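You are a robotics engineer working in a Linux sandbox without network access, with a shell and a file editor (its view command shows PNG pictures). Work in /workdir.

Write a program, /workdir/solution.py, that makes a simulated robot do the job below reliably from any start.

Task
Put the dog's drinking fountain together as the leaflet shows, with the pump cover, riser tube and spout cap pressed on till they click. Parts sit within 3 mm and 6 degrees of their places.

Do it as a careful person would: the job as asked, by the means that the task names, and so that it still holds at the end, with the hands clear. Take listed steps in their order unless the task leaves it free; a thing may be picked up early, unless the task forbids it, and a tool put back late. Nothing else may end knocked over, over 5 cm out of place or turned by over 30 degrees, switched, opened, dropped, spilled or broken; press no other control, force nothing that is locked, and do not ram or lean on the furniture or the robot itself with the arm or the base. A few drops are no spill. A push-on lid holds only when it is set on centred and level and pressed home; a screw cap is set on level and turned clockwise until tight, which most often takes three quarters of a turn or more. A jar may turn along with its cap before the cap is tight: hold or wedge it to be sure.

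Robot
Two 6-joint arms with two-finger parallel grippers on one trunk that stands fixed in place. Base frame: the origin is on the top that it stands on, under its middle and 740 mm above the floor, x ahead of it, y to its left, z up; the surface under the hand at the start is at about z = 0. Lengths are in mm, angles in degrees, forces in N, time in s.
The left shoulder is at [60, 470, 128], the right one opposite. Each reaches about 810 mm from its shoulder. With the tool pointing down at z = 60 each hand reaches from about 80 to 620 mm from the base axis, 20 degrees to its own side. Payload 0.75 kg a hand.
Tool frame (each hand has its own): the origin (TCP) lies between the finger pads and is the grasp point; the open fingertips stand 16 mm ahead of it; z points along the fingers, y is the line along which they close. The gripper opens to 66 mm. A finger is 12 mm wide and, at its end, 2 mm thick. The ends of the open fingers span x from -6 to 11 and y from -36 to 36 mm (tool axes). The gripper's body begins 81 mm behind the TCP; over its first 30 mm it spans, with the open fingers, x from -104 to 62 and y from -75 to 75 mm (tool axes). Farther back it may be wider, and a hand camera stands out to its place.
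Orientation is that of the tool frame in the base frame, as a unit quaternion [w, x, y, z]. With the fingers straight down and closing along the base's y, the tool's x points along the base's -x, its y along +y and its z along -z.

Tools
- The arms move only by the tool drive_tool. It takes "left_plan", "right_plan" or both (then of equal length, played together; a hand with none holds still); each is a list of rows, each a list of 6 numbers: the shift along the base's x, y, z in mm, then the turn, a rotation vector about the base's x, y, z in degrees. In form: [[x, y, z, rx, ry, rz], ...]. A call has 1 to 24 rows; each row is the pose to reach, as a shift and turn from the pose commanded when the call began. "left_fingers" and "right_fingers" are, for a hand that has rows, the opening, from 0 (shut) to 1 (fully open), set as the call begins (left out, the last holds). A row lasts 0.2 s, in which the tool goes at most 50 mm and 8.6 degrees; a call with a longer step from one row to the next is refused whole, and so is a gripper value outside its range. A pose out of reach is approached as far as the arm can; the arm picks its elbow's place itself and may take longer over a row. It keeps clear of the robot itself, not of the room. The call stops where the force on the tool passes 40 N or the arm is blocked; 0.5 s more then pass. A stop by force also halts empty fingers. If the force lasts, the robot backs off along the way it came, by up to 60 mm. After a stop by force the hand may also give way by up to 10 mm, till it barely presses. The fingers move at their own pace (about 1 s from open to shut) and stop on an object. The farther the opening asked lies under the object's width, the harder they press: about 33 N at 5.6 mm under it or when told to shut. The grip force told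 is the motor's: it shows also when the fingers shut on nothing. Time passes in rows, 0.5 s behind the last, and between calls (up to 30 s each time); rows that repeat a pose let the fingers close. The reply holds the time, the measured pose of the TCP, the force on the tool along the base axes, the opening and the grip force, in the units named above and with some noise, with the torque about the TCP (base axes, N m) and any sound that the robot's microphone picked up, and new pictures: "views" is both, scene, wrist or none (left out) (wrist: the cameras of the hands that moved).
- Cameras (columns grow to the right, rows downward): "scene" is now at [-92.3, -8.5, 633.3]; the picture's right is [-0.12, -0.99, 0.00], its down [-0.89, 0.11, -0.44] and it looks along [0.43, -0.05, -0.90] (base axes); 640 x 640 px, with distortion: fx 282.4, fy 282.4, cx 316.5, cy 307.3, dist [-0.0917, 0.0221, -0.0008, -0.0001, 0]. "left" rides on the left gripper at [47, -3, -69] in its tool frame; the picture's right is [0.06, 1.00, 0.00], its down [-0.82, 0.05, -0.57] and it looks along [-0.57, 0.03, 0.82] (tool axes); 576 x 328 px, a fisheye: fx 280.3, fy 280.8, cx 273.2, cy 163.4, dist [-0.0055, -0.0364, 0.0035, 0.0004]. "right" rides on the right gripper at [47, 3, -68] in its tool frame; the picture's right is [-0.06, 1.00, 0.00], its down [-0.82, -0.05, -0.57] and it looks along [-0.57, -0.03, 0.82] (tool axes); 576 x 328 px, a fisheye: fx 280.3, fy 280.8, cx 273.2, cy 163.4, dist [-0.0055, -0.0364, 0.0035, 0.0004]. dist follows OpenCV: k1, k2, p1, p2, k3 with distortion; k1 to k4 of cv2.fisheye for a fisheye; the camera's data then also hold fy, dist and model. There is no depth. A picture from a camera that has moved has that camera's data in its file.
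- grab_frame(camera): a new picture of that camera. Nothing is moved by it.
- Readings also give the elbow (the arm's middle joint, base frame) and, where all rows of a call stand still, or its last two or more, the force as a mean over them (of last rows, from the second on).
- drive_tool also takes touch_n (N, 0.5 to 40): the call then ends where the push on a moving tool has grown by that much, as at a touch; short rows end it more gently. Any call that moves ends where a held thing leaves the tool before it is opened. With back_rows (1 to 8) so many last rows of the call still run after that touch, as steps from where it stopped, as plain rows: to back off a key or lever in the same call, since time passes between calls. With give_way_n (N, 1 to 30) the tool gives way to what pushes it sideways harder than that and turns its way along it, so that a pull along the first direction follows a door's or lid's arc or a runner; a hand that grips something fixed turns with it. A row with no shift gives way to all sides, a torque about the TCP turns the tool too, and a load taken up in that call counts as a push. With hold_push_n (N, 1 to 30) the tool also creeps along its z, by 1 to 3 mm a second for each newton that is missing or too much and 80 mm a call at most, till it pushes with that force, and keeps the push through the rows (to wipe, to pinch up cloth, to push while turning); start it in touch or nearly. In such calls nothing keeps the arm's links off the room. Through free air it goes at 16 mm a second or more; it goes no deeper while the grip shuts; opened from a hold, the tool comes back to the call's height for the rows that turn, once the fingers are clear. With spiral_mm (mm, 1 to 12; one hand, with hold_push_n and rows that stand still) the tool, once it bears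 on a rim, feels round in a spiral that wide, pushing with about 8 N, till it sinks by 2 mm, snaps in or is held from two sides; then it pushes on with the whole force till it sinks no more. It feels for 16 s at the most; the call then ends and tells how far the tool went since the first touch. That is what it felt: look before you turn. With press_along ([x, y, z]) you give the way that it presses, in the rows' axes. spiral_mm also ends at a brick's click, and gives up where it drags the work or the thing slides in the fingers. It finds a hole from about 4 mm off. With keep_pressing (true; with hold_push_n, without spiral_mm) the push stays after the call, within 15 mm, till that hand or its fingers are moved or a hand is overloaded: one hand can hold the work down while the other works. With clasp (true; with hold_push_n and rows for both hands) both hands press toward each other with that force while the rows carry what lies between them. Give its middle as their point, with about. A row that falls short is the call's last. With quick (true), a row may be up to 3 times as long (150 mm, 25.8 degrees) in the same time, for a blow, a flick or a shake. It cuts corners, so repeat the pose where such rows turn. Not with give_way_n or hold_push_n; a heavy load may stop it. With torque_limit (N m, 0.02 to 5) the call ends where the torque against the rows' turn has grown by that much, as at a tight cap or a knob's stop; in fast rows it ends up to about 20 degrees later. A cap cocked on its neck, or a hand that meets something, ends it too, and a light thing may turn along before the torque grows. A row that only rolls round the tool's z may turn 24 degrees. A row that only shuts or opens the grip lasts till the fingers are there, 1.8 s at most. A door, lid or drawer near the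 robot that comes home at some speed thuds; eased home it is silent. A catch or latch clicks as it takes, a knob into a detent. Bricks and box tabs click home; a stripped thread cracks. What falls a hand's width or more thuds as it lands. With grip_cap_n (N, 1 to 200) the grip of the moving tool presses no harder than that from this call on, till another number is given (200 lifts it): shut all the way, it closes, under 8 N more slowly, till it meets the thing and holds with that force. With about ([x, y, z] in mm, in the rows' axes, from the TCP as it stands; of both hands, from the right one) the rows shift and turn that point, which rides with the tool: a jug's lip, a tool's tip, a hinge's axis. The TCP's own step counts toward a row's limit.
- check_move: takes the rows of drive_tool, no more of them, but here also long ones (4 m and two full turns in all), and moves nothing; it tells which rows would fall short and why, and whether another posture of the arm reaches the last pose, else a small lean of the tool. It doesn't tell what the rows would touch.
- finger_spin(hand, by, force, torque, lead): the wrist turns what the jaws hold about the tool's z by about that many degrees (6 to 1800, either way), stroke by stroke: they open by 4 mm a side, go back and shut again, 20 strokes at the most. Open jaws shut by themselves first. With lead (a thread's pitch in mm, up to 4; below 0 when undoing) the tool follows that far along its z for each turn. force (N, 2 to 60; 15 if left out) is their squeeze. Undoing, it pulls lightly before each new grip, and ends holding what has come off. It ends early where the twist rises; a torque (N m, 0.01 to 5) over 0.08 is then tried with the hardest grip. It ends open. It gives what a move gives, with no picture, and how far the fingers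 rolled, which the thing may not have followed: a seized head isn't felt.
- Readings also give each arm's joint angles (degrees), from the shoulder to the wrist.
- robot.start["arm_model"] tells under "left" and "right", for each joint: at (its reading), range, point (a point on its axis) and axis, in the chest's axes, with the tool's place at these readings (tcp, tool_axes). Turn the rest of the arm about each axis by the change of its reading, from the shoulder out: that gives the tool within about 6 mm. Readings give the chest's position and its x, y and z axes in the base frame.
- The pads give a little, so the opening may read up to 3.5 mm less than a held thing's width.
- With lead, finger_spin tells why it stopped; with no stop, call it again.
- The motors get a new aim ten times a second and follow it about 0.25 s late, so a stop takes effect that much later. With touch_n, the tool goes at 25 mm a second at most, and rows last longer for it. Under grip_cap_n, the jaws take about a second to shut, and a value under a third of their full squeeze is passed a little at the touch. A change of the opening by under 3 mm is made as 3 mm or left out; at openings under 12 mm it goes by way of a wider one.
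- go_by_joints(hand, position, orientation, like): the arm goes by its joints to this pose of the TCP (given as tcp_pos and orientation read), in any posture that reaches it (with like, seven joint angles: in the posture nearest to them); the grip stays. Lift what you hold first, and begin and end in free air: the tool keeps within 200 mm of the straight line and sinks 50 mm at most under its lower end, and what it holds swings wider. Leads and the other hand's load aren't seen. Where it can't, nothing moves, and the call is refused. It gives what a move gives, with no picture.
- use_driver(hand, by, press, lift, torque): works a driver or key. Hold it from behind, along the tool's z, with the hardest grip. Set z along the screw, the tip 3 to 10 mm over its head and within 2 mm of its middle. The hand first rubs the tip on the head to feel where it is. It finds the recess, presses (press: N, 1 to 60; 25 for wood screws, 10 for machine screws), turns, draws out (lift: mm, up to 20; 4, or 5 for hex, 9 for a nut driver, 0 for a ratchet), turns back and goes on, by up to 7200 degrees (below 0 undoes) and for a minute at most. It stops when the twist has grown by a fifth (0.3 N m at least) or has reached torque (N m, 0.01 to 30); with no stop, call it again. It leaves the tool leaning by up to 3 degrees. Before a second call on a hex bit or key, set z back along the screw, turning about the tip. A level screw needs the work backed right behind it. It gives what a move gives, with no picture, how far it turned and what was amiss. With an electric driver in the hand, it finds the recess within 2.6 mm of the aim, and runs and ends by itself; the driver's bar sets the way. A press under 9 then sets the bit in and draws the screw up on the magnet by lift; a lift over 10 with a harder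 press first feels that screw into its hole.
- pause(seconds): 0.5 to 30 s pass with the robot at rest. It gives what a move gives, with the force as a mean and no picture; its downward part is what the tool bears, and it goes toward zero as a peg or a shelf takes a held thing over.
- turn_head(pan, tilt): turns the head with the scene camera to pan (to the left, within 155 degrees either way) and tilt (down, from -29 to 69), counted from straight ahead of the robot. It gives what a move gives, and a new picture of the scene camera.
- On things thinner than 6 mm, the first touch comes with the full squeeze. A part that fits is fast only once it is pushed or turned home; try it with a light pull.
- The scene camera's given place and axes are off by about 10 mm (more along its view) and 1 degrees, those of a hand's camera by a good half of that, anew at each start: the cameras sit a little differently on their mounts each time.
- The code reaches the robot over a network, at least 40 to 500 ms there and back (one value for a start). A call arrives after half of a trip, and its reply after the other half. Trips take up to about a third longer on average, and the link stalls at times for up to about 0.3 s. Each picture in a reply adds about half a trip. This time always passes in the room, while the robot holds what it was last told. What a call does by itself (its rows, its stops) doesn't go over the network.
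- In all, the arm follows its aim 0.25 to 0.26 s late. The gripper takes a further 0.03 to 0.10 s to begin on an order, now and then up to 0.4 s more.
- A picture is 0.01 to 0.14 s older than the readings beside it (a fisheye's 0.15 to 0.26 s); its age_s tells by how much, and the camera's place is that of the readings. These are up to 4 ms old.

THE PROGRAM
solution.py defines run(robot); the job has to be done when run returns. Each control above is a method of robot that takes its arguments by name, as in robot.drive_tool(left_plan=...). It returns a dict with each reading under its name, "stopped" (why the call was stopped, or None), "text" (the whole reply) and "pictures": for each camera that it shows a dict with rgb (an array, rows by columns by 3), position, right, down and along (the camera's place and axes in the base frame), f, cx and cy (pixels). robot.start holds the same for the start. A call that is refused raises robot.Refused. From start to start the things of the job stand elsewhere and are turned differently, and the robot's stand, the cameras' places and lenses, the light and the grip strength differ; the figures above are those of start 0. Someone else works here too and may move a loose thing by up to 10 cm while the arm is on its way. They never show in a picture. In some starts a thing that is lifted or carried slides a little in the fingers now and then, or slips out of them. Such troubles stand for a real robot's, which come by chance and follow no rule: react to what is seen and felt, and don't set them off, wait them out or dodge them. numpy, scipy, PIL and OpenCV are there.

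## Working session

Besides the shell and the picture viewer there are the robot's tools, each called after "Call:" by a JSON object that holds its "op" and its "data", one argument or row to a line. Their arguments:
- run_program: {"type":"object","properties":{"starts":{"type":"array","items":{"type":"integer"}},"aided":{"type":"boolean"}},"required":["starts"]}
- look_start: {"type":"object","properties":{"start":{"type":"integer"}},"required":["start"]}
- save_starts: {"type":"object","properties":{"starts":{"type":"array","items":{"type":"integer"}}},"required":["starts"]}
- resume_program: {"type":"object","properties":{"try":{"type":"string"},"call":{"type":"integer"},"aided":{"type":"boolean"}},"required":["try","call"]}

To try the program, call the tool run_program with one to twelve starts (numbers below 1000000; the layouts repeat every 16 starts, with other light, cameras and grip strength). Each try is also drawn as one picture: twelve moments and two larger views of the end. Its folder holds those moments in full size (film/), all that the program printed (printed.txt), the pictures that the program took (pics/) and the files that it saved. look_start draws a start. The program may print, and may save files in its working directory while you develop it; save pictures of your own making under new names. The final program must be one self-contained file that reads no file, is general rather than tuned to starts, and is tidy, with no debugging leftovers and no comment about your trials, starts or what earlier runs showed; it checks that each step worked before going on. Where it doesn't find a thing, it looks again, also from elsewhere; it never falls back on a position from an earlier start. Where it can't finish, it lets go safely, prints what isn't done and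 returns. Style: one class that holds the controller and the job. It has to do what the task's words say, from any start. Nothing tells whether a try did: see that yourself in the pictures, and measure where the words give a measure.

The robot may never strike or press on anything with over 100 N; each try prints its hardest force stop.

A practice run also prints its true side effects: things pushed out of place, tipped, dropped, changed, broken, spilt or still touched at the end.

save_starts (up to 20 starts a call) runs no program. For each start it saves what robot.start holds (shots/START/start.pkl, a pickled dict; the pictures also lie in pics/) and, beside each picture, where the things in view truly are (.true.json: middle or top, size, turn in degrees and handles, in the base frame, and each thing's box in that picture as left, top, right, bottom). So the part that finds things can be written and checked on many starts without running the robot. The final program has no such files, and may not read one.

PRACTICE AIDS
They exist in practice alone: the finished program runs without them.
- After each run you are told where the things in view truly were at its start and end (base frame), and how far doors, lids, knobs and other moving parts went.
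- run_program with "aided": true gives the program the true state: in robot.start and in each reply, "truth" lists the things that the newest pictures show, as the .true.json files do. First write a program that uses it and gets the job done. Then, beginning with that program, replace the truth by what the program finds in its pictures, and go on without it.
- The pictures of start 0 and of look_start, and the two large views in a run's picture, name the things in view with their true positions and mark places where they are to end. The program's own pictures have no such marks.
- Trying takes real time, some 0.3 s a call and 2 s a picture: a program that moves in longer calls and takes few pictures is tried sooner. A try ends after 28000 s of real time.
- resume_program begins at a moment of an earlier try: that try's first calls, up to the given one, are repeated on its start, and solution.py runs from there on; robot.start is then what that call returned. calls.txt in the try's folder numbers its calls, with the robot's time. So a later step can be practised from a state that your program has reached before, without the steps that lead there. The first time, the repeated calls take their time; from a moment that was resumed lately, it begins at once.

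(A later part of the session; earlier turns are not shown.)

```bash
cd /workdir; cat src/d_map.py
```

```text
# ------------------------------------------------------------------------------ the job

CELL = 4.0
TABLE = np.stack(np.meshgrid(np.arange(-120, 780, CELL), np.arange(-720, 720, CELL), indexing="ij"), -1)
# Where the right hand looks at the table from: x, y, z, yaw, tilt.  The left hand mirrors it.
SURVEY = [(300, -300, 230, 60, 10), (430, -270, 230, 90, 0), (330, -240, 200, 100, -10),
          (140, -250, 220, 80, 0), (200, -300, 230, -10, 0), (260, -420, 230, 10, 0)]
PARKING = (250, -470, 220, 0, 0)
TILTS = np.arange(-55.0, 56, 5)
# The line from a hand's camera that passes just under its fingertips.
SIGHT = unit(np.array([-0.33, 0.0, 1.0]))
SAFE_GAP, RELAY_COST, ATTEMPTS = 22.0, 4.0, 20


def lift_off(part):
    """How far above its grip the open hand is clear of a part and has a good view of it."""
    return max(part.height - part.grip_height + 18, 40)


def entry_height(step):
    """How far above its seat a part is clear of the fountain."""
    return max(BASIN.height - step.seat, step.depth) + 14


def carry(picks, puts, further=0.0):
    """The cheapest pair of stances with the same hand and the same grip."""
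    plans = [SimpleNamespace(cost=pick.cost + puts[grip].cost + further, pick=pick, put=puts[grip])
             for grip, pick in picks.items() if grip in puts]
    return min(plans, key=lambda plan: plan.cost, default=SimpleNamespace(cost=np.inf))


def station(hand, x, y, z, yaw, tilt):
    side = 1 if hand == "right" else -1
    return np.array([x, side * y, z], float), facing(side * yaw, tilt)


def given_pose(picture):
    left, _, right = np.linalg.svd(np.c_[picture["right"], picture["down"], picture["along"]])
    return np.array(picture["position"], float), left @ right


def new_thing(part, pose, seated=False):
    """A part at rest.  While it stands upright, every sighting refines its place."""
    return SimpleNamespace(part=part, position=pose[0], rotation=pose[1], expected=pose[0], seated=seated,
                           spread=np.array([40, 40, 2.0 if pose[0][2] else 0.05]))


def pose_of(thing):
    return thing.position, thing.rotation


def extent(thing):
    """The column that a thing takes up: x, y, radius, top."""
    part, axis = thing.part, thing.rotation[:, 2]
    half, slant = part.height / 2, np.hypot(axis[0], axis[1])
    x, y, z = thing.position + half * axis
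    return x, y, np.hypot(part.radius, slant * half), z + abs(axis[2]) * half + slant * part.radius


def levelled(part, pose, like, eye):
    """A pose slid along the line of sight, to bring the part's waist nearly as high as in another pose.

    The flatter that line and the sharper the part's outline, the more its measured distance counts.
    """
    waist, wanted = [place + part.waist * axes[:, 2] - eye for place, axes in (pose, like)]
    ray, sharpness = unit(waist), 0.1 / (0.1 + part.rough)
    return pose[0] + ray * (wanted[2] - waist[2]) * ray[2] / (ray[2] ** 2 + sharpness ** 2), pose[1]


def reversed_pose(part, pose):
    """A part's pose with its two ends swapped."""
    return compose(pose, (part.height * UP, spin(1, 180)))


def level_shifts(reach, step):
    """A grid of shifts along the table."""
    steps = np.arange(-(reach // step), reach // step + 1) * step
    shifts = np.stack(np.meshgrid(steps, steps, [0.0]), -1).reshape(-1, 3)
    return shifts[aside(shifts) <= reach]


def aside(offset):
    """The length of an offset's level part."""
    return np.hypot(offset[..., 0], offset[..., 1])


class Mishap(Exception):
    """Something did not go as planned."""


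class FountainJob:
    """The controller and the job."""

    def __init__(self, robot):
        self.robot = robot
        self.reply, self.readings = robot.start, dict(robot.start)
        self.errors = {camera: np.zeros(20) for camera in HANDS + ("scene",)}
        self.mount = {hand: relative(self.read_pose(hand), given_pose(robot.start["pictures"][hand]))
                      for hand in HANDS}
        self.command = {hand: self.joints(hand) for hand in HANDS}
        self.load, self.parked = dict.fromkeys(HANDS), dict.fromkeys(HANDS, False)
        self.things, self.sightings, self.leaflet = [], [], None
        self.pocket, self.lost, self.blocked = np.array([POCKET_OFFSET, 0, 0]), None, []
        self.clicks, self.done, self.random = 0, 0, np.random.default_rng(0)
        self.recent, self.misplaced = [], False

    # ---- readings and pictures

    def take(self, reply):
        """Keep a reply's readings, and count the push fits that snap home or pop off."""
        self.reply = reply
        self.readings.update(reply)
        heard = str(reply.get("heard"))
        self.clicks = max(self.clicks + heard.count("snap") + heard.count("click") - heard.count("pop"), 0)
        return reply

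    def read_pose(self, hand):
        w, x, y, z = self.readings[hand + "_orientation"]
        return (np.array(self.readings[hand + "_tcp_pos"], float),
                Rotation.from_quat([x, y, z, w]).as_matrix())

    def joints(self, hand):
        return joints_for(hand, self.read_pose(hand))

    def tool(self, hand):
        return true_tool_pose(hand, self.joints(hand), self.errors[hand])

    def opening(self, hand):
        return self.readings[hand + "_opening"]

    def push(self, hand):
        return self.readings[hand + "_force"][2]

    def shot(self, camera, reply):
        """A reply's picture with all that is needed to place and search it."""
        lens = reply["pictures"][camera]
        shot = SimpleNamespace(camera=camera, lens=lens, rgb=lens["rgb"], tone=tone_of(lens["rgb"]))
        if camera == "scene":
            position, rotation = given_pose(lens)
            shot.state, shot.opening = np.r_[position, rotation.ravel()], None
        else:
            shot.state, shot.opening = self.joints(camera), self.opening(camera)
        return self.mask(shot)

    def mask(self, shot):
        shot.open = open_view(shot.lens, shot.rgb.shape, self.mount.get(shot.camera), shot.opening)
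        shot.colours = colours_of(shot.rgb, shot.open)
        shot.filled = tone_of(fill_vanes(shot.rgb, shot.colours["red"] * shot.open))
        return shot

    def camera_poses(self, camera, states, errors):
        if camera == "scene":
            given = states[..., :3], states[..., 3:].reshape(states.shape[:-1] + (3, 3))
            return compose(given, (errors[14:17], turn(errors[17:])))
        return compose(true_tool_pose(camera, states, errors), self.mount[camera])

    def eye(self, shot):
        return self.camera_poses(shot.camera, shot.state, self.errors[shot.camera])

    # ---- the map of the table

    def calibrate(self):
        """Fit the errors of arms and cameras, and the places of the things, to all sightings."""
        things = list({id(seen.thing): seen.thing for seen in self.sightings}.values())
        column = {id(thing): 60 + 3 * i for i, thing in enumerate(things)}
        spread = np.concatenate([ARM_SPREAD, ARM_SPREAD, HEAD_SPREAD] + [t.spread for t in things])
        for tolerance in (400, 100, 12, 12, 12):
            now = np.concatenate(list(self.errors.values()) + [t.position - t.expected for t in things])
            normal, push = np.diag(spread ** -2), -now / spread ** 2
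            for i, camera in enumerate(self.errors):
                group = [seen for seen in self.sightings if seen.camera == camera]
                for seen, miss, slopes in zip(group, *self.misses(camera, group)):
                    first = column[id(seen.thing)]
                    index = np.r_[20 * i:20 * i + 20, first:first + 3]
                    weighted = slopes.T / (1 + miss @ miss / tolerance)
                    normal[np.ix_(index, index)] += weighted @ slopes
                    push[index] -= weighted @ miss
            change = np.linalg.solve(normal, push)
            for camera, step in zip(self.errors, change[:60].reshape(3, 20)):
                self.errors[camera] = self.errors[camera] + step
            for thing, step in zip(things, change[60:].reshape(-1, 3)):
                thing.position = thing.position + step

    def misses(self, camera, group):
        """How far one camera's sightings lie from the map, in their spreads, and the slopes."""
        if not group:
            return [], []
        states, places, positions, rotations, roots, offsets = map(np.array, zip(
            *[(s.state, s.thing.position, *s.fit.pose, s.fit.root, s.fit.offset) for s in group]))

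        def miss(change):
            eyes, axes = self.camera_poses(camera, states, self.errors[camera] + change[:20])
            poses = np.einsum("nji,nj->ni", axes, places + change[20:] - eyes), axes.swapaxes(1, 2)
            return np.einsum("nij,nj->ni", roots, pose_change((positions, rotations), poses) - offsets)

        now = miss(np.zeros(23))
        return now, np.stack([(miss(1e-3 * step) - now) * 1e3 for step in np.eye(23)], -1)

    def screens(self, shot, ignoring=None):
        """The things that may hide others in a picture, posed in its camera's frame."""
        eye = self.eye(shot)
        poses = [(t.part, relative(eye, pose_of(t))) for t in self.things if t is not ignoring]
        load = self.load.get(shot.camera)
        if load is not None and load is not ignoring:
            poses.append((load.part, relative(self.mount[shot.camera], load.pose)))
        return poses

    def evidence(self, shots, part):
        """For each cell of the table, how much the pictures look as if the part stood there."""
        radius, bottom, top = part.core
        span = int((radius + 22) / CELL)
        distance = CELL * np.hypot(*np.mgrid[-span:span + 1, -span:span + 1])
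        kernels = [distance <= radius, (distance > radius + 10) & (distance <= radius + 22)]
        kernels = [(kernel / kernel.sum()).astype(np.float32) for kernel in kernels]
        coloured, visible = np.zeros((2,) + TABLE.shape[:2], np.float32)
        for shot in shots:
            position, rotation = self.eye(shot)
            for height in (bottom, top):
                cells = np.dstack([TABLE, np.full(TABLE.shape[:2], height)])
                pixels = project(shot.lens, ((cells - position) @ rotation).astype(np.float32))
                weight = sample(shot.open, pixels) * self.unscreened(position, cells, part)
                coloured += weight * (sample(shot.colours[part.colour], pixels) > 127)
                visible += weight
        core, ring = [cv2.filter2D(coloured, -1, kernel) / (cv2.filter2D(visible, -1, kernel) + 0.3)
                      for kernel in kernels]
        return (core - ring) * self.standing_room(TABLE, 0.6 * part.radius)

    def unscreened(self, eye, points, part):
        """Which points are not hidden behind the basin or the leaflet."""
        rays, clear = eye - points, np.ones(points.shape[:-1], bool)
        for basin in self.find_all(BASIN) if part is not BASIN else []:
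            offset = basin.position[:2] - points[..., :2]
            share = np.clip((offset * rays[..., :2]).sum(-1) / ((rays[..., :2] ** 2).sum(-1) + 1e-6),
                            0, (BASIN.height - points[..., 2]) / rays[..., 2])
            clear &= np.linalg.norm(offset - share[..., None] * rays[..., :2], axis=-1) > BASIN.radius
        if self.leaflet is not None:
            for share in np.linspace(0.0, 0.7, 8):
                clear &= self.leaflet_distance(points + share * rays) > 0
        return clear

    def leaflet_distance(self, points):
        x, y, z = np.moveaxis((points - self.leaflet[0]) @ self.leaflet[1], -1, 0)
        slope = np.radians(LEAFLET_LEAN)
        return np.maximum.reduce([z * np.sin(slope) - x * np.cos(slope), x - LEAFLET_DEPTH,
                                  np.abs(y) - LEAFLET_WIDTH / 2, z - LEAFLET_HEIGHT])

    def ground(self, places):
        """The height of what a part would rest on at these places: the table, or the fountain."""
        top = self.wide_parts()[-1]
        level = BASIN_FLOOR if top.part is BASIN else top.position[2] + POCKET_FLOOR
        return np.where(self.in_basin(places), level, 0.0)

    def standing_room(self, places, room):
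        """Which places (x, y) are on the table and have this much room from all that is known."""
        free = (np.abs(places[..., 0] - 340) < 370) & (np.abs(places[..., 1]) < 620)
        for x, y, radius, _ in [*COLUMNS, *map(extent, self.things)]:
            free &= np.hypot(places[..., 0] - x, places[..., 1] - y) > radius + room
        if self.leaflet is not None:
            free &= self.leaflet_distance(np.insert(places, 2, 0, axis=-1)) > room
        return free

    def candidates(self, shots, part, count):
        """The likeliest places of a part on the table, with their evidence."""
        evidence, found = self.evidence(shots, part), []
        while len(found) < count and evidence.max() > 0.1:
            place = TABLE[np.unravel_index(evidence.argmax(), evidence.shape)]
            found.append((np.r_[place, 0.0], evidence.max()))
            evidence[np.linalg.norm(TABLE - place, axis=2) < part.radius + 20] = 0
        return found

    def shows(self, shot, thing):
        """Whether a picture should show enough of a thing to measure it."""
        pose = relative(self.eye(shot), pose_of(thing))
        points, _, share = visible_outline(shot, thing.part, pose, self.screens(shot, thing))
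        return share > 0.3 or (thing.part.wide and len(points) > 70 and aside(pose[0]) < 150)

    def sight(self, shot, thing, reach=5.0, doubt=0.7, least_colour=0.15):
        """Measure a thing in a picture, within reach of its place and doubt of its axis."""
        if not self.shows(shot, thing):
            return None
        eye, screens = self.eye(shot), self.screens(shot, thing)
        spread = np.diag([reach ** 2] * 3 + [doubt ** 2] * 2)
        spread[:3, :3] -= np.outer(eye[1][2], eye[1][2]) * max(reach ** 2 - (3 * doubt) ** 2, 0)
        for part in (BASIN, RIM) if thing.part is BASIN else (thing.part,):
            fit = fit_outline(shot, part, relative(eye, pose_of(thing)), screens, reach,
                              np.linalg.inv(spread), rough=doubt > 2)
            if not fit or fit.support < 0.48 - 0.12 * part.rough:
                continue
            # Other parts hide the colour of a wide one, and so does the basin's shade.
            if part.wide or fit.colour >= least_colour or fit.support > 0.72:
                pose = compose(eye, fit.pose)
                return SimpleNamespace(camera=shot.camera, state=shot.state, thing=thing, fit=fit,
                                       pose=pose, level=levelled(part, pose, pose_of(thing), eye[0]))
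        return None

    def find_all(self, part):
        return [thing for thing in self.things if thing.part is part]

    def in_basin(self, places):
        return aside(places - self.find_all(BASIN)[0].position) < BASIN.radius - 6

    def fountain(self):
        """The basin and what is in it."""
        return [thing for thing in self.things
                if thing.part is BASIN or (self.in_basin(thing.position) and thing.position[2] > 1)]

    def wide_parts(self):
        """The parts that tell where the fountain is, from the bottom up."""
        return self.find_all(BASIN) + [thing for thing in self.things if thing.seated and thing.part.wide]

    def forget(self, thing):
        self.things = [other for other in self.things if other is not thing]

    def move(self, thing, position):
        """Note that a thing has moved sideways; the fountain moves as a whole."""
        shift = (position - thing.position) * [1, 1, 0]
        for thing in self.fountain() if thing.seated or thing.part is BASIN else [thing]:
            before = SimpleNamespace(**vars(thing))
            for seen in self.sightings:
                seen.thing = before if seen.thing is thing else seen.thing
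            thing.position, thing.expected = thing.position + shift, thing.expected + shift

    def observe(self, shot, thing):
        """Measure a thing in a new picture and refine the map by it.  Tell whether it is there."""
        tipped = lean(pose_of(thing)) > 1
        seen = self.sight(shot, thing, 5.0, 4.0 if tipped else 0.7)
        self.note("observe", thing, seen, shot)
        if seen and tipped:
            thing.position, thing.rotation = seen.level
        elif seen:
            if aside(seen.level[0] - thing.position) > (5 if thing.seated else 3):
                self.move(thing, seen.level[0])
            self.sightings.append(seen)
            self.calibrate()
        return seen is not None

    def discover(self, shots, part):
        """Put the best supported place of an upright part on the map, if there is one."""
        best = 0.0, None, []
        for place, evidence in self.candidates(shots, part, 4):
            thing = new_thing(part, upright(place))
            seen = [s for s in (self.sight(shot, thing, 12.0) for shot in shots) if s]
            if seen:
                thing.position = np.median([s.pose[0] for s in seen], 0) * [1, 1, 0]
                seen = [s for s in seen if np.linalg.norm(s.pose[0] - thing.position) < 6]
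                merit = evidence * sum(s.fit.support - 0.35 for s in seen)
                best = max(best, (merit, thing, seen), key=lambda entry: entry[0])
        if best[1] is not None:
            self.things.append(best[1])
            self.sightings += best[2]

    def likely_rests(self, shots, part, place, reach):
        """For each way to rest, the part's likeliest pose near a place; the best first."""
        places = place + level_shifts(reach, 2.0)
        places = places[self.leaflet_distance(places) > part.radius]
        for other in self.things:
            if other.part is part or (other.seated and not other.part.wide and len(self.wide_parts()) == 1):
                places = places[aside(places - other.position) > other.part.radius + 5]
        places[:, 2] = self.ground(places)
        eyes, middle, found = [self.eye(shot) for shot in shots], np.median(places, 0), []
        for pitch, heading in part.rests[:1] if part.wide else part.rests:
            pose, merit = resting(part, middle, pitch, heading), 0
            for shot, eye in zip(shots, eyes):
                shifts, seen = (places - middle) @ eye[1], relative(eye, pose)
                core = project(shot.lens, core_points(part, seen) + shifts[:, None])
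                merit = merit + (outline_merit(shot, part, seen, [], shifts, 2.0)
                                 + sample(shot.colours[part.colour], core).mean(1) / 128)
            found.append((merit.max(), (pose[0] + places[merit.argmax()] - middle, pose[1])))
        return [pose for _, pose in sorted(found, key=lambda entry: -entry[0])]

    def identify(self, shots, part, poses):
        """Put a part on the map with that one of these poses which all pictures bear out best."""
        best = 0.0, None
        for pose in poses:
            thing = new_thing(part, pose)
            seen = [self.sight(shot, thing, 5.0, 1.0 if lean(pose) % 180 < 1 else 6.0) for shot in shots]
            if (not all(seen) or np.linalg.norm(seen[0].level[0] - seen[-1].level[0]) > 8
                    or (part.wide and max(s.fit.colour for s in seen) < 0.25)):
                continue
            merit = sum((s.fit.support - 0.35) * (0.5 + s.fit.colour) * s.fit.length ** 0.5 for s in seen)
            self.note("guess", merit, pose, seen)
            if lean(pose) % 180 < 1:
                pose = np.r_[np.mean([s.level[0][:2] for s in seen], 0), pose[0][2]], pose[1]
            else:
                pose = changed(pose, np.mean([pose_change(pose, s.level) for s in seen], 0))
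            best = max(best, (merit * (1.1 if lean(pose) < 1 else 1), pose), key=lambda entry: entry[0])
        if best[1] is None:
            return None
        self.things.append(new_thing(part, best[1]))
        return self.things[-1]

    def find_pocket(self, shot):
        """Find a free pocket of the tray by the holes in its floor.  Tell whether there is one."""
        tray, eye, yaws = self.find_all(TRAY)[0], self.eye(shot), np.arange(0, 360, 0.25)
        holes = POCKET_HOLES + [POCKET_OFFSET, 0, POCKET_FLOOR]
        ring = np.array([(0, 0, 0), (3.8, 0, 0), (-3.8, 0, 0), (0, 3.8, 0), (0, -3.8, 0)])
        points = tray.position + (holes + ring[:, None])[:, None] @ spin(2, yaws).swapaxes(1, 2)
        pixels = project(shot.lens, (points - eye[0]) @ eye[1])
        values, shown = sample(shot.tone[..., 1].copy(), pixels), sample(shot.open, pixels).min(0)
        merit = (np.clip(values[1:].min(0) - values[0], 0, 20) * shown).sum(1)
        self.note("pocket", yaws[merit.argmax()], merit.max(), np.roll(merit, 720)[merit.argmax()], np.median(merit))
        if merit.max() < 60:
            return False
        self.pocket = spin(2, yaws[merit.argmax()])[:, 0] * POCKET_OFFSET
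        for other in self.find_all(FILTER):
            if other.seated:
                other.position = tray.position - self.pocket + POCKET_FLOOR * UP
        return True

    def find_leaflet(self, shots):
        """Place the leaflet by its pale margin: roughly in the last picture, finely in all."""
        slope = np.array([np.tan(np.radians(LEAFLET_LEAN)), 0, 1])
        inside = [(0, y, 0) + 5 * slope for y in np.linspace(-200, 200, 21)]
        outside = [(-7, y, 0) for y in np.linspace(-200, 200, 21)]
        for side in (-1, 1):
            for height in np.linspace(10, 130, 8):
                inside.append((0, side * (LEAFLET_WIDTH / 2 - 5), 0) + height * slope)
                outside.append((0, side * (LEAFLET_WIDTH / 2 + 7), 0) + height * slope)
        middle = np.array([540.0, 0, 0])
        for group, reach, step in ((shots[-1:], (160, 400), 4), (shots, (20, 20), 2)):
            shifts = np.meshgrid(*[np.arange(-r, r + 1, step) for r in reach], [0])
            places, best = middle + np.stack(shifts, -1).reshape(-1, 1, 3), -np.inf
            for yaw in np.arange(-12, 13, step / 2):
                merit, points = 0, places + np.vstack([inside, outside]) @ spin(2, yaw).T
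                for shot in group:
                    position, rotation = self.eye(shot)
                    pixels = project(shot.lens, (points - position) @ rotation)
                    pale, dark = np.split(sample(shot.tone[..., 2].copy(), pixels), 2, 1)
                    shown = np.multiply(*np.split(sample(shot.open, pixels), 2, 1))
                    merit = merit + (np.clip(pale - dark, -30, 60) * shown).sum(1)
                if merit.max() > best:
                    best, middle = merit.max(), places[merit.argmax(), 0]
                    self.leaflet = middle, spin(2, yaw)

    def build_map(self, shots):
        """Calibrate on the big parts, each picture searched by itself; then find the rest."""
        self.things, self.leaflet = [], None
        for hand in HANDS:
            own = [shot for shot in shots if shot.camera == hand]
            self.mount[hand] = fit_mount(own[0].lens, np.mean([shot.tone for shot in own], 0),
                                         self.mount[hand], own[-1].opening)
            for shot in own:
                self.mask(shot)
        for part in (BASIN, TRAY, LID):
            for place, _ in self.candidates(shots, part, 1):
                self.things.append(new_thing(part, upright(place)))
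        for reach, doubt in ((45.0, 4.0), (20.0, 2.1), (6.0, 1.0)):
            seen = (self.sight(shot, thing, reach, doubt) for shot in shots for thing in self.things)
            self.sightings = [s for s in seen if s]
            self.calibrate()
        self.find_leaflet(shots)
        for part in (CAP, IMPELLER, FOAM, FILTER, FILTER, RISER, COVER, PUMP):
            self.discover(shots, part)
        self.calibrate()
```

```bash
cd /workdir; cat src/c_vision.py
```

```text
# ----------------------------------------------------------------------------- pictures


def project(lens, points):
    """The pixels of points given in the camera's frame."""
    x, y, z = np.moveaxis(points, -1, 0)
    k = lens["dist"]
    if lens["model"] == "fisheye":
        radius = np.hypot(x, y) + 1e-9
        angle = np.minimum(np.arctan2(radius, z), 1.45)
        a2 = angle * angle
        gain = angle * (1 + a2 * (k[0] + a2 * (k[1] + a2 * (k[2] + a2 * k[3])))) / radius
        x, y = x * gain, y * gain
    else:
        z = np.maximum(z, 0.5 * np.hypot(x, y) + 1e-9)
        x, y = x / z, y / z
        r2 = x * x + y * y
        gain = 1 + r2 * (k[0] + r2 * (k[1] + r2 * k[4]))
        x, y = (x * gain + 2 * k[2] * x * y + k[3] * (r2 + 2 * x * x),
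                y * gain + 2 * k[3] * x * y + k[2] * (r2 + 2 * y * y))
    return np.stack([lens["f"] * x + lens["cx"], lens["fy"] * y + lens["cy"]], -1)


def sample(image, pixels):
    """The values of an image at pixels (..., 2); zero outside it."""
    grid = pixels.reshape(-1, pixels.shape[-2], 2).astype(np.float32)
    values = cv2.remap(image, grid, None, cv2.INTER_LINEAR)
    return values.reshape(pixels.shape[:-1] + image.shape[2:])


def tone_of(rgb):
    """A picture smoothed and with its shadows lifted, for finding edges."""
    return cv2.GaussianBlur(16 * np.sqrt(rgb.astype(np.float32) + 4), (0, 0), 0.8)


def colours_of(rgb, view):
    """A mask for each colour of the kit; greys are judged against the wood near them."""
    smooth = cv2.GaussianBlur(rgb.astype(np.float32), (0, 0), 0.9)
    warm = np.log((smooth[..., 0] + 8) / (smooth[..., 1] + 8))
    cool = np.log((smooth[..., 2] + 8) / (smooth[..., 1] + 8))
    light = smooth.max(2)
    wood = (view > 0) & (warm > 0.08) & (warm < 0.33) & (cool < -0.16) & (cool > -0.45)
    usual = np.median(light[wood if wood.sum() > 500 else view > 0])
    nearby = [cv2.blur((values * wood).astype(np.float32), (61, 61)) for values in (light, 1)]
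    light = light / ((nearby[0] + 0.08 * usual) / (nearby[1] + 0.08))
    plain = (np.abs(warm + 0.04) < 0.17) & (np.abs(cool - 0.04) < 0.17) & (cool - warm > -0.17)
    masks = {"blue": (warm < -0.25) & (cool > 0.12),
             "green": (warm < -0.13) & (warm + cool < -0.3) & (cool < -0.08),
             "yellow": (cool < -0.48) & (warm > -0.08) & (warm < 0.3),
             "red": (warm > 0.5) & (cool > -0.33),
             "orange": (warm > 0.36) & (cool < -0.48),
             "white": plain & (light > 1.25),
             "grey": plain & (light > 0.42) & (light < 2.0),
             "black": plain & (light < 0.6)}
    return {name: 255 * mask.astype(np.uint8) for name, mask in masks.items()}


def normals_at(lens, points, tangents):
    """The pixels of points on curves, and the curves' normals in the picture."""
    pixels = project(lens, points)
    along = unit(project(lens, points + 0.1 * tangents) - pixels)
    return pixels, along[:, ::-1] * [-1, 1]


def nearest_edges(tone, pixels, normals, reach, rising=False):
    """How far along its normal each pixel's most likely edge lies, and how strong it is."""
    steps = np.arange(-reach - 1, reach + 1.01, 0.5)
    line = pixels[:, None] + normals[:, None] * steps[:, None]
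    side = (normals[:, ::-1] * [-1.5, 1.5])[:, None]
    values = sum(sample(tone, line + k * side) for k in (-1, 0, 1)) / 3
    change = values[:, 3:-1] - values[:, 1:-3]
    slope = np.maximum(change.sum(2), 0) / 1.7 if rising else np.linalg.norm(change, axis=2)
    steps = steps[3:-3]
    before, here, after = slope[:, :-2], slope[:, 1:-1], slope[:, 2:]
    peak = (here >= before) & (here > after) & (here > 3)
    merit = peak * np.sqrt(here) * np.exp(-0.5 * (steps / (0.6 * reach)) ** 2)
    best = np.arange(len(pixels)), merit.argmax(1)
    bend = np.minimum(before[best] - 2 * here[best] + after[best], -1e-6)
    offset = steps[best[1]] + np.clip(0.25 * (before[best] - after[best]) / bend, -0.5, 0.5)
    return offset, here[best] * peak[best]


def finger_edges(opening):
    """Points and tangents of the outline of both fingers, in the tool frame."""
    points, tangents = [], []
    for side in (1, -1):
        corners = (FINGER + [0, opening / 2, 0]) * [1, side, 1]
        for i, shares in ((0, np.linspace(0.1, 0.97, 30)), (2, np.linspace(0.2, 0.8, 8)),
                          (3, np.linspace(0.04, 0.8, 30))):
            edge = corners[i + 1] - corners[i]
            points.append(corners[i] + shares[:, None] * edge)
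            tangents.append(np.tile(side * unit(edge), (len(shares), 1)))
    return np.vstack(points), np.vstack(tangents)


def fit_mount(lens, tone, mount, opening):
    """Where a hand's camera sits on the tool, from the outline of the dark fingers."""
    points, tangents = finger_edges(opening)

    def seen_from(change):
        position, rotation = compose(mount, (change[:3], turn(change[3:])))
        return normals_at(lens, (points - position) @ rotation, tangents @ rotation)

    across = np.stack(np.meshgrid(*[np.arange(-16.0, 16.1)] * 2, [0.0]), -1).reshape(-1, 1, 3)
    normals, grey, best = seen_from(np.zeros(6))[1], tone.max(2), (-np.inf, None)
    for depth in range(-39, 40, 3):
        shifts = across + [0, 0, depth]
        pixels = project(lens, (points - mount[0]) @ mount[1] - shifts)
        contrast = sample(grey, pixels + 4 * normals) - sample(grey, pixels - 4 * normals)
        merit = np.clip(contrast, -40, 40).mean(1)
        if merit.max() > best[0]:
            best = merit.max(), shifts[merit.argmax(), 0]
    change, spread = np.r_[best[1], 0, 0, 0], np.array([5, 5, 12, 0.5, 0.5, 0.5])
    for reach in (8, 6, 4, 3, 2, 2, 2):
        pixels, normals = seen_from(change)
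        offset, strength = nearest_edges(tone, pixels, normals, reach, rising=True)
        slopes = np.stack([((seen_from(change + 0.01 * step)[0] - pixels) * normals).sum(1) * 100
                           for step in np.eye(6)], 1)
        weight = 2 * np.minimum(strength / 10, 1) / (1 + (3 * offset / reach) ** 2)
        change = change + np.linalg.solve((slopes.T * weight) @ slopes + np.diag(spread ** -2),
                                          (slopes.T * weight) @ offset - change / spread ** 2)
    return compose(mount, (change[:3], turn(change[3:])))


def open_view(lens, shape, mount, opening):
    """A mask of the pixels that show the room: inside the lens and clear of the fingers."""
    mask = np.zeros(shape[:2], np.uint8)
    if mount is None:
        mask[4:-4, 4:-4] = 1
        return mask
    cv2.circle(mask, (shape[1] // 2, shape[0] // 2), round(0.475 * shape[1]), 1, -1)
    for side in (1, -1):
        corners = ((FINGER + [0, opening / 2, 0]) * [1, side, 1] - mount[0]) @ mount[1]
        flat = corners[:, :2] / np.maximum(corners[:, 2:], 5)
        hull = cv2.convexHull(flat.astype(np.float32))[:, 0]
        ring = np.vstack([np.linspace(a, b, 24) for a, b in zip(hull, np.roll(hull, -1, 0))])
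        cv2.fillPoly(mask, [project(lens, np.c_[ring, np.ones(len(ring))]).round().astype(int)], 0)
    return cv2.erode(mask, np.ones((7, 7), np.uint8), borderValue=0)


def hidden(profile, points, eye):
    """Which points a solid of revolution hides from an eye; all in the solid's frame."""
    rays = eye - points
    rise = np.where(np.abs(rays[:, 2:]) < 1e-3, 1e-3, rays[:, 2:])
    r0, z0 = profile.T
    dr, dz = (np.roll(profile, -1, 0) - profile).T
    t0, t1 = (z0 - points[:, 2:]) / rise, dz / rise
    x0, y0 = points[:, :1] + t0 * rays[:, :1], points[:, 1:2] + t0 * rays[:, 1:2]
    x1, y1 = t1 * rays[:, :1], t1 * rays[:, 1:2]
    a, b, c = x1 * x1 + y1 * y1 - dr * dr, x0 * x1 + y0 * y1 - r0 * dr, x0 * x0 + y0 * y0 - r0 * r0
    a = np.where(np.abs(a) < 1e-9, 1e-9, a)
    square = b * b - a * c
    share = (-b + np.sqrt(np.maximum(square, 0)) * [[[1]], [[-1]]]) / a
    t = t0 + share * t1
    clear = 0.6 / np.linalg.norm(rays, axis=1, keepdims=True)
    return ((square > 0) & (share >= 0) & (share <= 1) & (t > clear) & (t < 1)).any((0, 2))


def outline(part, eye):
    """Points and tangents of the creases and silhouettes that an eye sees, in the part's frame."""
    profile, towards = part.profile, np.arctan2(eye[1], eye[0])
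    spacing = max(np.linalg.norm(eye) / 110, part.radius / 30)
    points, tangents = [], []
    for radius, height in profile[part.creases]:
        count = max(12, int(2 * np.pi * radius / spacing))
        angles = towards + np.arange(count) * 2 * np.pi / count
        cos, sin = np.cos(angles), np.sin(angles)
        points.append(np.c_[radius * cos, radius * sin, np.full(count, height)])
        tangents.append(np.c_[-sin, cos, np.zeros(count)])
    for start, (dr, dz) in zip(profile, np.roll(profile, -1, 0) - profile):
        if dz < 3.5:
            continue
        cosine = (start[0] - dr / dz * (start[1] - eye[2])) / (np.hypot(eye[0], eye[1]) + 1e-6)
        if abs(cosine) < 0.98:
            count = max(2, int(dz / spacing))
            radius, height = (start + np.outer((np.arange(count) + 0.5) / count, (dr, dz))).T
            for angle in towards + np.arccos(cosine) * np.array([1, -1]):
                cos, sin = np.cos(angle), np.sin(angle)
                points.append(np.c_[radius * cos, radius * sin, height])
                tangents.append(np.tile(unit(np.array([dr * cos, dr * sin, dz])), (count, 1)))
    points, tangents = np.vstack(points), np.vstack(tangents)
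    seen = ~hidden(profile, points, eye)
    return points[seen], tangents[seen]


def in_view(shot, points, screens):
    """Which points (camera frame) a picture shows, past the (part, pose) pairs in screens."""
    seen = sample(shot.open, project(shot.lens, points)) > 0
    for part, (position, rotation) in screens:
        if seen.any():
            seen[seen] = ~hidden(part.profile, (points[seen] - position) @ rotation,
                                 -position @ rotation)
    return seen


def visible_outline(shot, part, pose, screens):
    """The outline that a picture shows (camera frame), and its share of the whole outline."""
    position, rotation = pose
    points, tangents = outline(part, -position @ rotation)
    points, tangents = points @ rotation.T + position, tangents @ rotation.T
    seen = in_view(shot, points, screens)
    return points[seen], tangents[seen], seen.mean()


def core_points(part, pose):
    radius, bottom, top = part.core
    ring = spin(2, np.arange(0, 360, 30))[:, :, 0] * radius
    points = np.vstack([ring * size + height * UP for size in (0.7, 1) for height in (bottom, top)])
    return points @ pose[1].T + pose[0]


def colour_share(shot, part, pose, screens):
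    """How much of what a picture shows of a part's core has the part's colour."""
    points = core_points(part, pose)
    points = points[in_view(shot, points, screens)]
    if len(points) < 4:
        return 0.0
    return np.mean(sample(shot.colours[part.colour], project(shot.lens, points)) > 127)


def outline_merit(shot, part, pose, screens, shifts, step):
    """How much contrast a part's outline meets after each of these shifts, which lie step apart."""
    points, tangents, _ = visible_outline(shot, part, pose, screens)
    if len(points) < 12:
        return np.zeros(len(shifts))
    pick = slice(None, None, len(points) // 120 + 1)
    points, normals = points[pick], normals_at(shot.lens, points[pick], tangents[pick])[1]
    pixels = project(shot.lens, (points + shifts[:, None]).astype(np.float32))
    width = max(1.0, 0.7 * step * shot.lens["f"] / np.linalg.norm(pose[0])) * normals
    tone = tone_for(shot, part)
    contrast = np.linalg.norm(sample(tone, pixels + width) - sample(tone, pixels - width), axis=2)
    return (np.sqrt(np.minimum(contrast, 60)) * sample(shot.open, pixels)).mean(1)


def search_outline(shot, part, pose, screens, reach):
    """The pose, shifted by up to reach, at which the outline meets most edges."""
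    middle = pose[0] + pose[1][:, 2] * part.height / 2
    distance = np.linalg.norm(middle)
    across = unit(np.cross(middle, [0, 1, 0]))
    axes = np.array([across, np.cross(unit(middle), across), unit(middle)])
    step = max(1.3 * distance / shot.lens["f"], reach / 14)
    steps = np.arange(-round(reach / step), round(reach / step) + 1) * step
    depth_step = step * distance / max(part.radius, part.height / 2)
    depths = np.arange(-int(reach / depth_step), int(reach / depth_step) + 1) * depth_step
    shifts = np.stack(np.meshgrid(steps, steps, depths), -1).reshape(-1, 3) @ axes
    merit = outline_merit(shot, part, pose, screens, shifts, step) + 1e-6
    merit *= 1 - 0.1 * np.minimum((shifts ** 2).sum(1) / reach ** 2, 2)
    return pose[0] + shifts[merit.argmax()], pose[1]


def fill_vanes(rgb, red):
    """A picture in which the gaps between the impeller's vanes are painted red."""
    rgb = rgb.copy()
    count, blobs = cv2.connectedComponents(cv2.dilate(red, np.ones((5, 5), np.uint8)))
    pixels, blobs = np.argwhere(red)[:, ::-1].astype(np.int32), blobs[red > 0]
    for blob in np.flatnonzero(np.bincount(blobs, minlength=count) >= 20):
        cv2.fillConvexPoly(rgb, cv2.convexHull(pixels[blobs == blob]), (190, 20, 20))
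    return rgb


def tone_for(shot, part):
    return shot.filled if part is IMPELLER else shot.tone


def pose_change(start, end):
    """From one pose of a round part to another: the shift, and the lean about start's x and y."""
    axis = np.einsum("...ij,...i->...j", start[1], end[1][..., 2])
    return np.concatenate([end[0] - start[0], np.degrees(axis[..., 1::-1] * [-1, 1])], -1)


def changed(pose, change):
    """The pose of a round part after such a change."""
    return pose[0] + change[:3], pose[1] @ turn([change[3], change[4], 0])


def fit_outline(shot, part, guess, screens, within, trust, rough):
    """Fit a part's outline to a picture's edges, within so far of a guess in the camera's frame.

    trust is the inverse covariance (5 x 5) of the guess; rough tells that its axis is in doubt.
    The result holds the fitted pose, how well the edges bear it out, and what the edges alone
    say (offset, root).
    """
    pose, tone = search_outline(shot, part, guess, screens, within), tone_for(shot, part)
    for reach in (8, 6, 5, 4, 3, 2.5, 2, 2) if rough else (5, 4, 3, 2.5, 2, 2):
        points, tangents, _ = visible_outline(shot, part, pose, screens)
        if len(points) < 12:
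            return None
        pixels, normals = normals_at(shot.lens, points, tangents)
        offset, strength = nearest_edges(tone, pixels, normals, reach)
        moves = [np.broadcast_to(axis, points.shape) for axis in np.eye(3)]
        moves += [np.radians(np.cross(pose[1][:, i], points - pose[0])) for i in (0, 1)]
        slopes = ((project(shot.lens, points + 0.01 * np.array(moves)) - pixels) * normals).sum(2).T * 100
        change, pull = np.zeros(5), trust @ pose_change(pose, guess)
        for scale in (reach / 2, reach / 3, reach / 4):
            miss = offset - slopes @ change
            weight = 2 * np.minimum(strength / 12, 1) ** 2 / (1 + (miss / scale) ** 2)
            normal, push = (slopes.T * weight) @ slopes, (slopes.T * weight) @ offset
            change = np.linalg.solve(normal + trust, push + pull)
        pose = changed(pose, change)
    distance = np.linalg.norm(pose[0])
    pixel, ray = distance / shot.lens["f"], unit(pose[0])
    bias = np.diag([(0.3 * pixel) ** 2 + (part.rough / 3) ** 2] * 3
                   + [0.15 ** 2 + (15 * (pixel + 2 * part.rough) / part.radius) ** 2] * 2)
    bias[:3, :3] += np.outer(ray, ray) * (distance * (part.rough + 0.3 * pixel) / part.radius) ** 2
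    normal = normal + 1e-4 * np.eye(5)
    root = np.linalg.inv(np.linalg.cholesky(np.linalg.inv(normal) + bias))
    support = np.mean((np.abs(offset - slopes @ change) < 1) & (strength > 4))
    return SimpleNamespace(pose=pose, support=support, colour=colour_share(shot, part, pose, screens),
                           length=len(points), root=root, offset=np.linalg.solve(normal, push) - change)
```

```bash
cd /workdir; cat src/b_kin.py; cat src/z_dev.py
```

```text
# ------------------------------------------------------------------- poses and the arms

HANDS = ("left", "right")
SHOULDER = {"left": np.array([60.0, 470.0, 128.0]), "right": np.array([60.0, -470.0, 128.0])}
UPPER_ARM, FOREARM, HAND, ELBOW_KINK = 305.9, 300.0, 200.0, 11.3
JOINT_RANGE = np.array([(-160, -98, 34, -100, 12, -166), (160, 66, 170, 100, 122, 166)])
# Friction lets each joint trail its command by about PLAY; STIFFNESS is in N m a degree.
PLAY = np.array([0.15, 1.0, 0.75, 0.1, 0.3, 0.1])
STIFFNESS = np.array([0.75, 3.4, 3.3, 0.18, 0.65, 0.18])
UP, FINGERTIPS = np.array([0.0, 0.0, 1.0]), np.array([2.5, 0.0, 13.0])
# Corners of a shut finger in the tool frame: the near edge's root and tip, the tip's
# inner corners, the far edge's root; then further points of its bulk.
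FINGER = np.array([(16.8, 22.1, -30), (7.2, 3.1, 16), (7.2, -0.14, 16), (-2.15, -0.14, 16),
                   (-19.1, 4.6, -30), (-36, 6, -70), (20, 36, -42), (22, 46, -58)])
# Spread of an arm's errors: joint zeros, sag under gravity, base shift and lean, tool offset.
ARM_SPREAD = np.array([2.5] * 6 + [1.0] * 3 + [8.0] * 3 + [0.5] * 2 + [1.5] * 3 + [0.5] * 3)
HEAD_SPREAD = np.array([1e-3] * 14 + [10.0, 10.0, 20.0] + [1.2] * 3)


def turn(vector):
    """The matrix of a rotation vector."""
    return Rotation.from_rotvec(vector, degrees=True).as_matrix()


def turn_between(start, end):
    """The rotation vector that takes one orientation to another."""
    return Rotation.from_matrix(end @ start.T).as_rotvec(degrees=True)


def spin(axis, angles):
    """Rotation matrices about the x (0), y (1) or z (2) axis."""
    angles = np.radians(angles)
    i, j = (axis + 1) % 3, (axis + 2) % 3
    out = np.zeros(np.shape(angles) + (3, 3))
    out[..., axis, axis] = 1
    out[..., i, i] = out[..., j, j] = np.cos(angles)
    out[..., j, i] = np.sin(angles)
    out[..., i, j] = -np.sin(angles)
    return out


def unit(vectors):
    return vectors / (np.linalg.norm(vectors, axis=-1, keepdims=True) + 1e-12)


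def compose(outer, inner):
    return outer[0] + outer[1] @ inner[0], outer[1] @ inner[1]


def relative(frame, pose):
    return frame[1].T @ (pose[0] - frame[0]), frame[1].T @ pose[1]


def upright(position):
    return np.array(position, float), np.eye(3)


def raised(pose, height):
    return pose[0] + height * UP, pose[1]


def angle_between(first, second):
    return np.degrees(np.arccos(np.clip((unit(first) * unit(second)).sum(-1), -1, 1)))


def lean(pose):
    """The angle between a pose's z axis and the vertical."""
    return angle_between(pose[1][:, 2], UP)


def facing(yaw, tilt):
    """Fingers down, the camera looking towards yaw, the fingertips leaning that way by tilt."""
    return spin(2, yaw) @ spin(1, np.negative(tilt)) @ np.diag([-1.0, 1.0, -1.0])


def heading_of(vector):
    return np.degrees(np.arctan2(vector[1], vector[0]))


def joints_for(hand, pose):
    """The joint angles (..., 6) that give tool poses, with the arm stretched if too far."""
    position, rotation = pose
    x, y, z = np.moveaxis(position - HAND * rotation[..., 2] - SHOULDER[hand], -1, 0)
    cosine = (x * x + y * y + z * z - UPPER_ARM ** 2 - FOREARM ** 2) / (2 * UPPER_ARM * FOREARM)
    bend = np.arccos(np.clip(cosine, -1, 1))
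    rise = (np.arctan2(z, np.hypot(x, y))
            + np.arctan2(FOREARM * np.sin(bend), UPPER_ARM + FOREARM * np.cos(bend)))
    waist, bend, rise = np.degrees([np.arctan2(y, x), bend, rise])
    rest = (spin(2, waist) @ spin(1, bend - rise)).swapaxes(-1, -2) @ (rotation[..., ::-1] * [1, 1, -1])
    wrist = np.degrees([np.arctan2(rest[..., 1, 0], -rest[..., 2, 0]),
                        np.arccos(np.clip(rest[..., 0, 0], -1, 1)),
                        np.arctan2(rest[..., 0, 1], rest[..., 0, 2])])
    return np.stack([waist, 90 - rise - ELBOW_KINK, bend + ELBOW_KINK, *wrist], -1)


def within_range(joints):
    return ((joints > JOINT_RANGE[0]) & (joints < JOINT_RANGE[1])).all(-1)


def tool_pose(hand, joints):
    """The tool poses that joint angles (..., 6) give."""
    frame = spin(2, joints[..., 0]) @ spin(1, joints[..., 1] + ELBOW_KINK - 90)
    position = SHOULDER[hand] + UPPER_ARM * frame[..., 0]
    frame = frame @ spin(1, joints[..., 2] - ELBOW_KINK)
    position = position + FOREARM * frame[..., 0]
    frame = frame @ spin(0, joints[..., 3]) @ spin(1, joints[..., 4]) @ spin(0, joints[..., 5])
    return position + HAND * frame[..., 0], frame[..., ::-1] * [-1, 1, 1]


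def true_tool_pose(hand, joints, errors):
    """Where the fingers truly are at these joint readings, given the arm's errors."""
    upper = joints[..., 1] + ELBOW_KINK - 90
    fore = joints[..., 1] + joints[..., 2] - 90
    upper, fore, tool = np.cos(np.radians([upper, fore, fore + joints[..., 4]]))
    joints = joints + errors[:6]
    joints[..., 1] += errors[6] * (0.6 * upper + 0.35 * fore + 0.08 * tool)
    joints[..., 2] += errors[7] * (0.8 * fore + 0.2 * tool)
    joints[..., 4] += errors[8] * tool
    position, rotation = tool_pose(hand, joints)
    foot, stand = SHOULDER[hand] * [1, 1, 0], spin(0, errors[12]) @ spin(1, errors[13])
    pose = (position - foot) @ stand.T + foot + errors[9:12], stand @ rotation
    return compose(pose, (errors[14:17], turn(errors[17:])))


def body_points():
    """Points on the side of the gripper's body that faces the table, in the tool frame."""
    points = [(x, y, -81) for x in (-30, -14, 2, 18) for y in np.linspace(-75, 75, 9)]
    points += [(x, y, z) for x in (-30, 18) for y in (-75, 75) for z in (-98, -115)]
    section = [(-104, -130), (-104, -92), (-85, -89), (-66, -86), (-48, -83),
               (35, -70), (45, -60), (62, -60), (62, -76), (62, -93), (62, -110)]
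    points += [(x, y, z) for x, z in section for y in (-26, 0, 26)]
    points += [(45 * np.cos(a), 45 * np.sin(a), z) for a in np.arange(8) * np.pi / 4
               for z in (-160, -225)]
    return np.array(points, float)


def finger_points(opening):
    """Points along the outer edges of both fingers and on their carriages, in the tool frame."""
    edges = (FINGER[1], FINGER[0]), (FINGER[3] + [0, 3, 0], FINGER[4] + [0, 12, 0])
    points = [tip + np.outer(np.linspace(0, 1.5, 7), root - tip) for tip, root in edges]
    points = np.vstack(points + [(-22, 38, -72), (0, 40, -72)]) + [0, opening / 2, 0]
    return np.vstack([points, points * [1, -1, 1]])


def resting(part, place, pitch, heading):
    """The pose of a part that rests with its waist above a place, tipped by pitch towards heading."""
    rotation = spin(2, heading) @ spin(1, pitch)
    lowest = (part.profile @ [-abs(rotation[2, 0]), rotation[2, 2]]).min()
    return place - part.waist * rotation[:, 2] * [1, 1, 0] - lowest * UP, rotation


def grip_pose(part, pose, yaw, tilt, turning=False, roll=0.0):
    """The tool poses that hold a part with this pose, by its waist if it is to be turned over."""
    rotation, slant = facing(yaw, tilt) @ spin(0, roll), np.radians(tilt)
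    height = part.grip_height + 3 * np.cos(slant) + 4.7 * np.abs(np.sin(slant))
    height = np.where(turning, part.waist, height)
    return pose[0] + np.multiply.outer(height, pose[1][:, 2]) - rotation @ FINGERTIPS, rotation



# ======================================================================= development only
import pickle, traceback, time as _time, os as _os
np.set_printoptions(suppress=True, precision=1, linewidth=220)
_LOG = open("mylog.txt", "a")
_CALLS, _STEPS, _PAIRS, _RESUME = [], [], [], None
_PARTS = {p.name: p for p in (BASIN, PUMP, IMPELLER, COVER, FOAM, RISER, TRAY, FILTER, LID, CAP)}
_TRUE = dict(zip(_PARTS, ('fountain basin', 'fountain pump', 'pump impeller', 'pump cover', 'foam sleeve', 'riser tube', 'filter tray', 'carbon filter', 'steel lid', 'spout cap')))
_NOW, _WALL = {}, []


class _P(pickle.Pickler):
    def persistent_id(s, o): return o.name if isinstance(o, SimpleNamespace) and hasattr(o, "profile") else None


class _U(pickle.Unpickler):
    def persistent_load(s, n): return _PARTS[n]


def _say(*a):
    print(f"[{len(_CALLS)}]", *[round(float(x), 2) if isinstance(x, (float, np.floating)) else x for x in a], file=_LOG, flush=True)


class _Recorder:
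    def __init__(s, robot):
        s._r, s.start, s.Refused = robot, robot.start, robot.Refused

    def __getattr__(s, name):
        def call(**kw):
            t0 = _time.time(); r = getattr(s._r, name)(**kw); _WALL.append(_time.time() - t0)
            _CALLS.append((name, kw, r))
            odd = {k: str(v)[:110] for k, v in r.items() if not k.startswith(("left_", "right_", "chest", "head ", "left joints", "right joints", "stops so")) and k not in ("text", "time_s", "truth", "pictures") and v}
            if odd: _say("  !!", name, odd)
            for n in {t["name"] for t in r.get("truth") or []}:
                _NOW[n] = [np.r_[t["centre"][:2], t["foot_top_z"][0], t["tilt"]] for t in r["truth"] if t["name"] == n]
            return r
        return call


def _truth(job, part, near):
    """Truth and estimate, both from the basin's axis."""
    if _TRUE[part.name] not in _NOW or "fountain basin" not in _NOW: return np.full(4, np.nan)
    mine = near - job.find_all(BASIN)[0].position
    return min((t - np.r_[_NOW["fountain basin"][0][:2], 0, 0] for t in _NOW[_TRUE[part.name]]), key=lambda t: np.linalg.norm(t[:3] - mine))


def _pose_text(job, part, pose):
    mid = pose[0] + pose[1][:, 2] * part.height / 2
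    t = _truth(job, part, mid); b = job.find_all(BASIN)[0].position
    return (part.name, "mid", mid, "lean", lean(pose), "head", heading_of(pose[1][:, 2]), "true", t + np.r_[b, 0])


def _note(self, tag, *a):
    if tag == "state":
        n = len(_CALLS) + (_RESUME[1] if _RESUME else 0)
        _P(open(f"state_{n}.pkl", "wb")).dump({k: v for k, v in self.__dict__.items() if k not in ("robot", "recent", "map_table")}); _say("state", n, STEPS[self.done].part.name if self.done < 10 else ""); return
    if tag == "step":
        _STEPS.append((len(_CALLS), *a)); load = self.load[a[0]]
        if load:
            pose = self.load_pose(a[0]); mid = compose(pose, upright(UP * load.part.height / 2))[0]; mid[2] = pose[0][2]
            _PAIRS.append(_truth(self, load.part, mid)[:3] - (mid - self.find_all(BASIN)[0].position))
        return
    if tag == "begin": _PAIRS.clear(); return
    if tag in ("aimed", "down", "rests"):
        hand, step = a; seat = self.seat_of(step); p = self.load_pose(hand)[0]; t = _truth(self, step.part, p); t[:3] -= seat - self.find_all(BASIN)[0].position
        a = (p - seat, "true", t, "Fz", self.push(hand)) + (("true-est", np.mean(_PAIRS, 0)) if tag == "aimed" and _PAIRS else ())
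    if tag == "placed":
        thing, seen, colour = a; t = _truth(self, thing.part, thing.position); t[:3] -= thing.position - self.find_all(BASIN)[0].position
        a = (thing.part.name, *((seen.pose[0] - thing.position, "lean", lean(seen.pose), "sup", seen.fit.support) if seen else ("UNSEEN",)), "col", colour, "true", t)
    if tag == "observe":
        thing, seen, shot = a
        _STEPS.append((len(_CALLS), "observe", thing.part.name, thing.seated, seen and (seen.fit.support, seen.fit.length, seen.pose[0] - thing.position, seen.fit.colour)))
        if seen and np.linalg.norm(seen.pose[0] - thing.position) < 3.5: return
        a = (thing.part.name, *((seen.fit.support, seen.pose[0] - thing.position) if seen else ("UNSEEN",)))
    if tag == "load" and a[1] < 6 and not a[2]: return
    if tag == "load": a = ("sup", a[0].support, "chi", a[1], "SLID" if a[2] else "", a[3][0], np.degrees(a[3][1][:2, 2]))
    if tag == "plan":
        p = a[1]; a = (a[0], p.pick.hand, "tilts", p.pick.tilt, p.put.tilt, "yaws", round(p.pick.yaw), round(p.put.yaw), "roll", p.pick.roll, "cost", p.cost, f"relay {p.put.pose[0]} lean {lean(p.put.pose):.0f}" if p.relay else "")
    if tag == "route":
        if a[0].gap > 14 and len(a[0].corners) == 2: return
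        a = ("gap", a[0].gap, "corners", len(a[0].corners), [c[0] for c in a[0].corners])
    if tag == "guess":
        _STEPS.append((len(_CALLS), "guess", a[0], a[1], [(s.fit.support, s.fit.colour, s.fit.length) for s in a[2]])); return
    if tag == "inspect":
        g = sorted([(round(s[2], 1), round(lean(s[3])), round(heading_of(s[3][1][:, 2]))) for s in _STEPS if s[0] == len(_CALLS) and s[1] == "guess"], reverse=True)[:5]
        a = (a[1], *(_pose_text(self, a[0], pose_of(a[2])) if a[2] else (a[0].name, "NONE", "true", _truth(self, a[0], a[1]) + np.r_[self.find_all(BASIN)[0].position, 0])), str(g).replace("np.float64", ""))
    if tag == "press": a += tuple(self.readings[h + "_force"] for h in HANDS if not self.parked[h])
    _say(tag, *a)


FountainJob.note = _note


def _MAIN(job):
    job.run()


def run(robot):
    rec = _Recorder(robot); t0 = _time.process_time()
    if _RESUME:
        job = FountainJob.__new__(FountainJob); job.__dict__.update(_U(open(f"/workdir/runs/{_RESUME[0]}/state_{_RESUME[1]}.pkl", "rb")).load()); job.robot, job.recent, job.map_table = rec, [], lambda: None
    else:
        job = FountainJob(rec)
    try:
        _MAIN(job)
    except Exception:
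        traceback.print_exc(file=_LOG); print(traceback.format_exc()[-300:])
    _say("cpu", _time.process_time() - t0, "time", job.readings["time_s"])
    pickle.dump((dict(robot.start), _CALLS), open("log.pkl", "wb")); pickle.dump(_STEPS, open("steps.pkl", "wb")); pickle.dump(_WALL, open("wall.pkl", "wb"))
```

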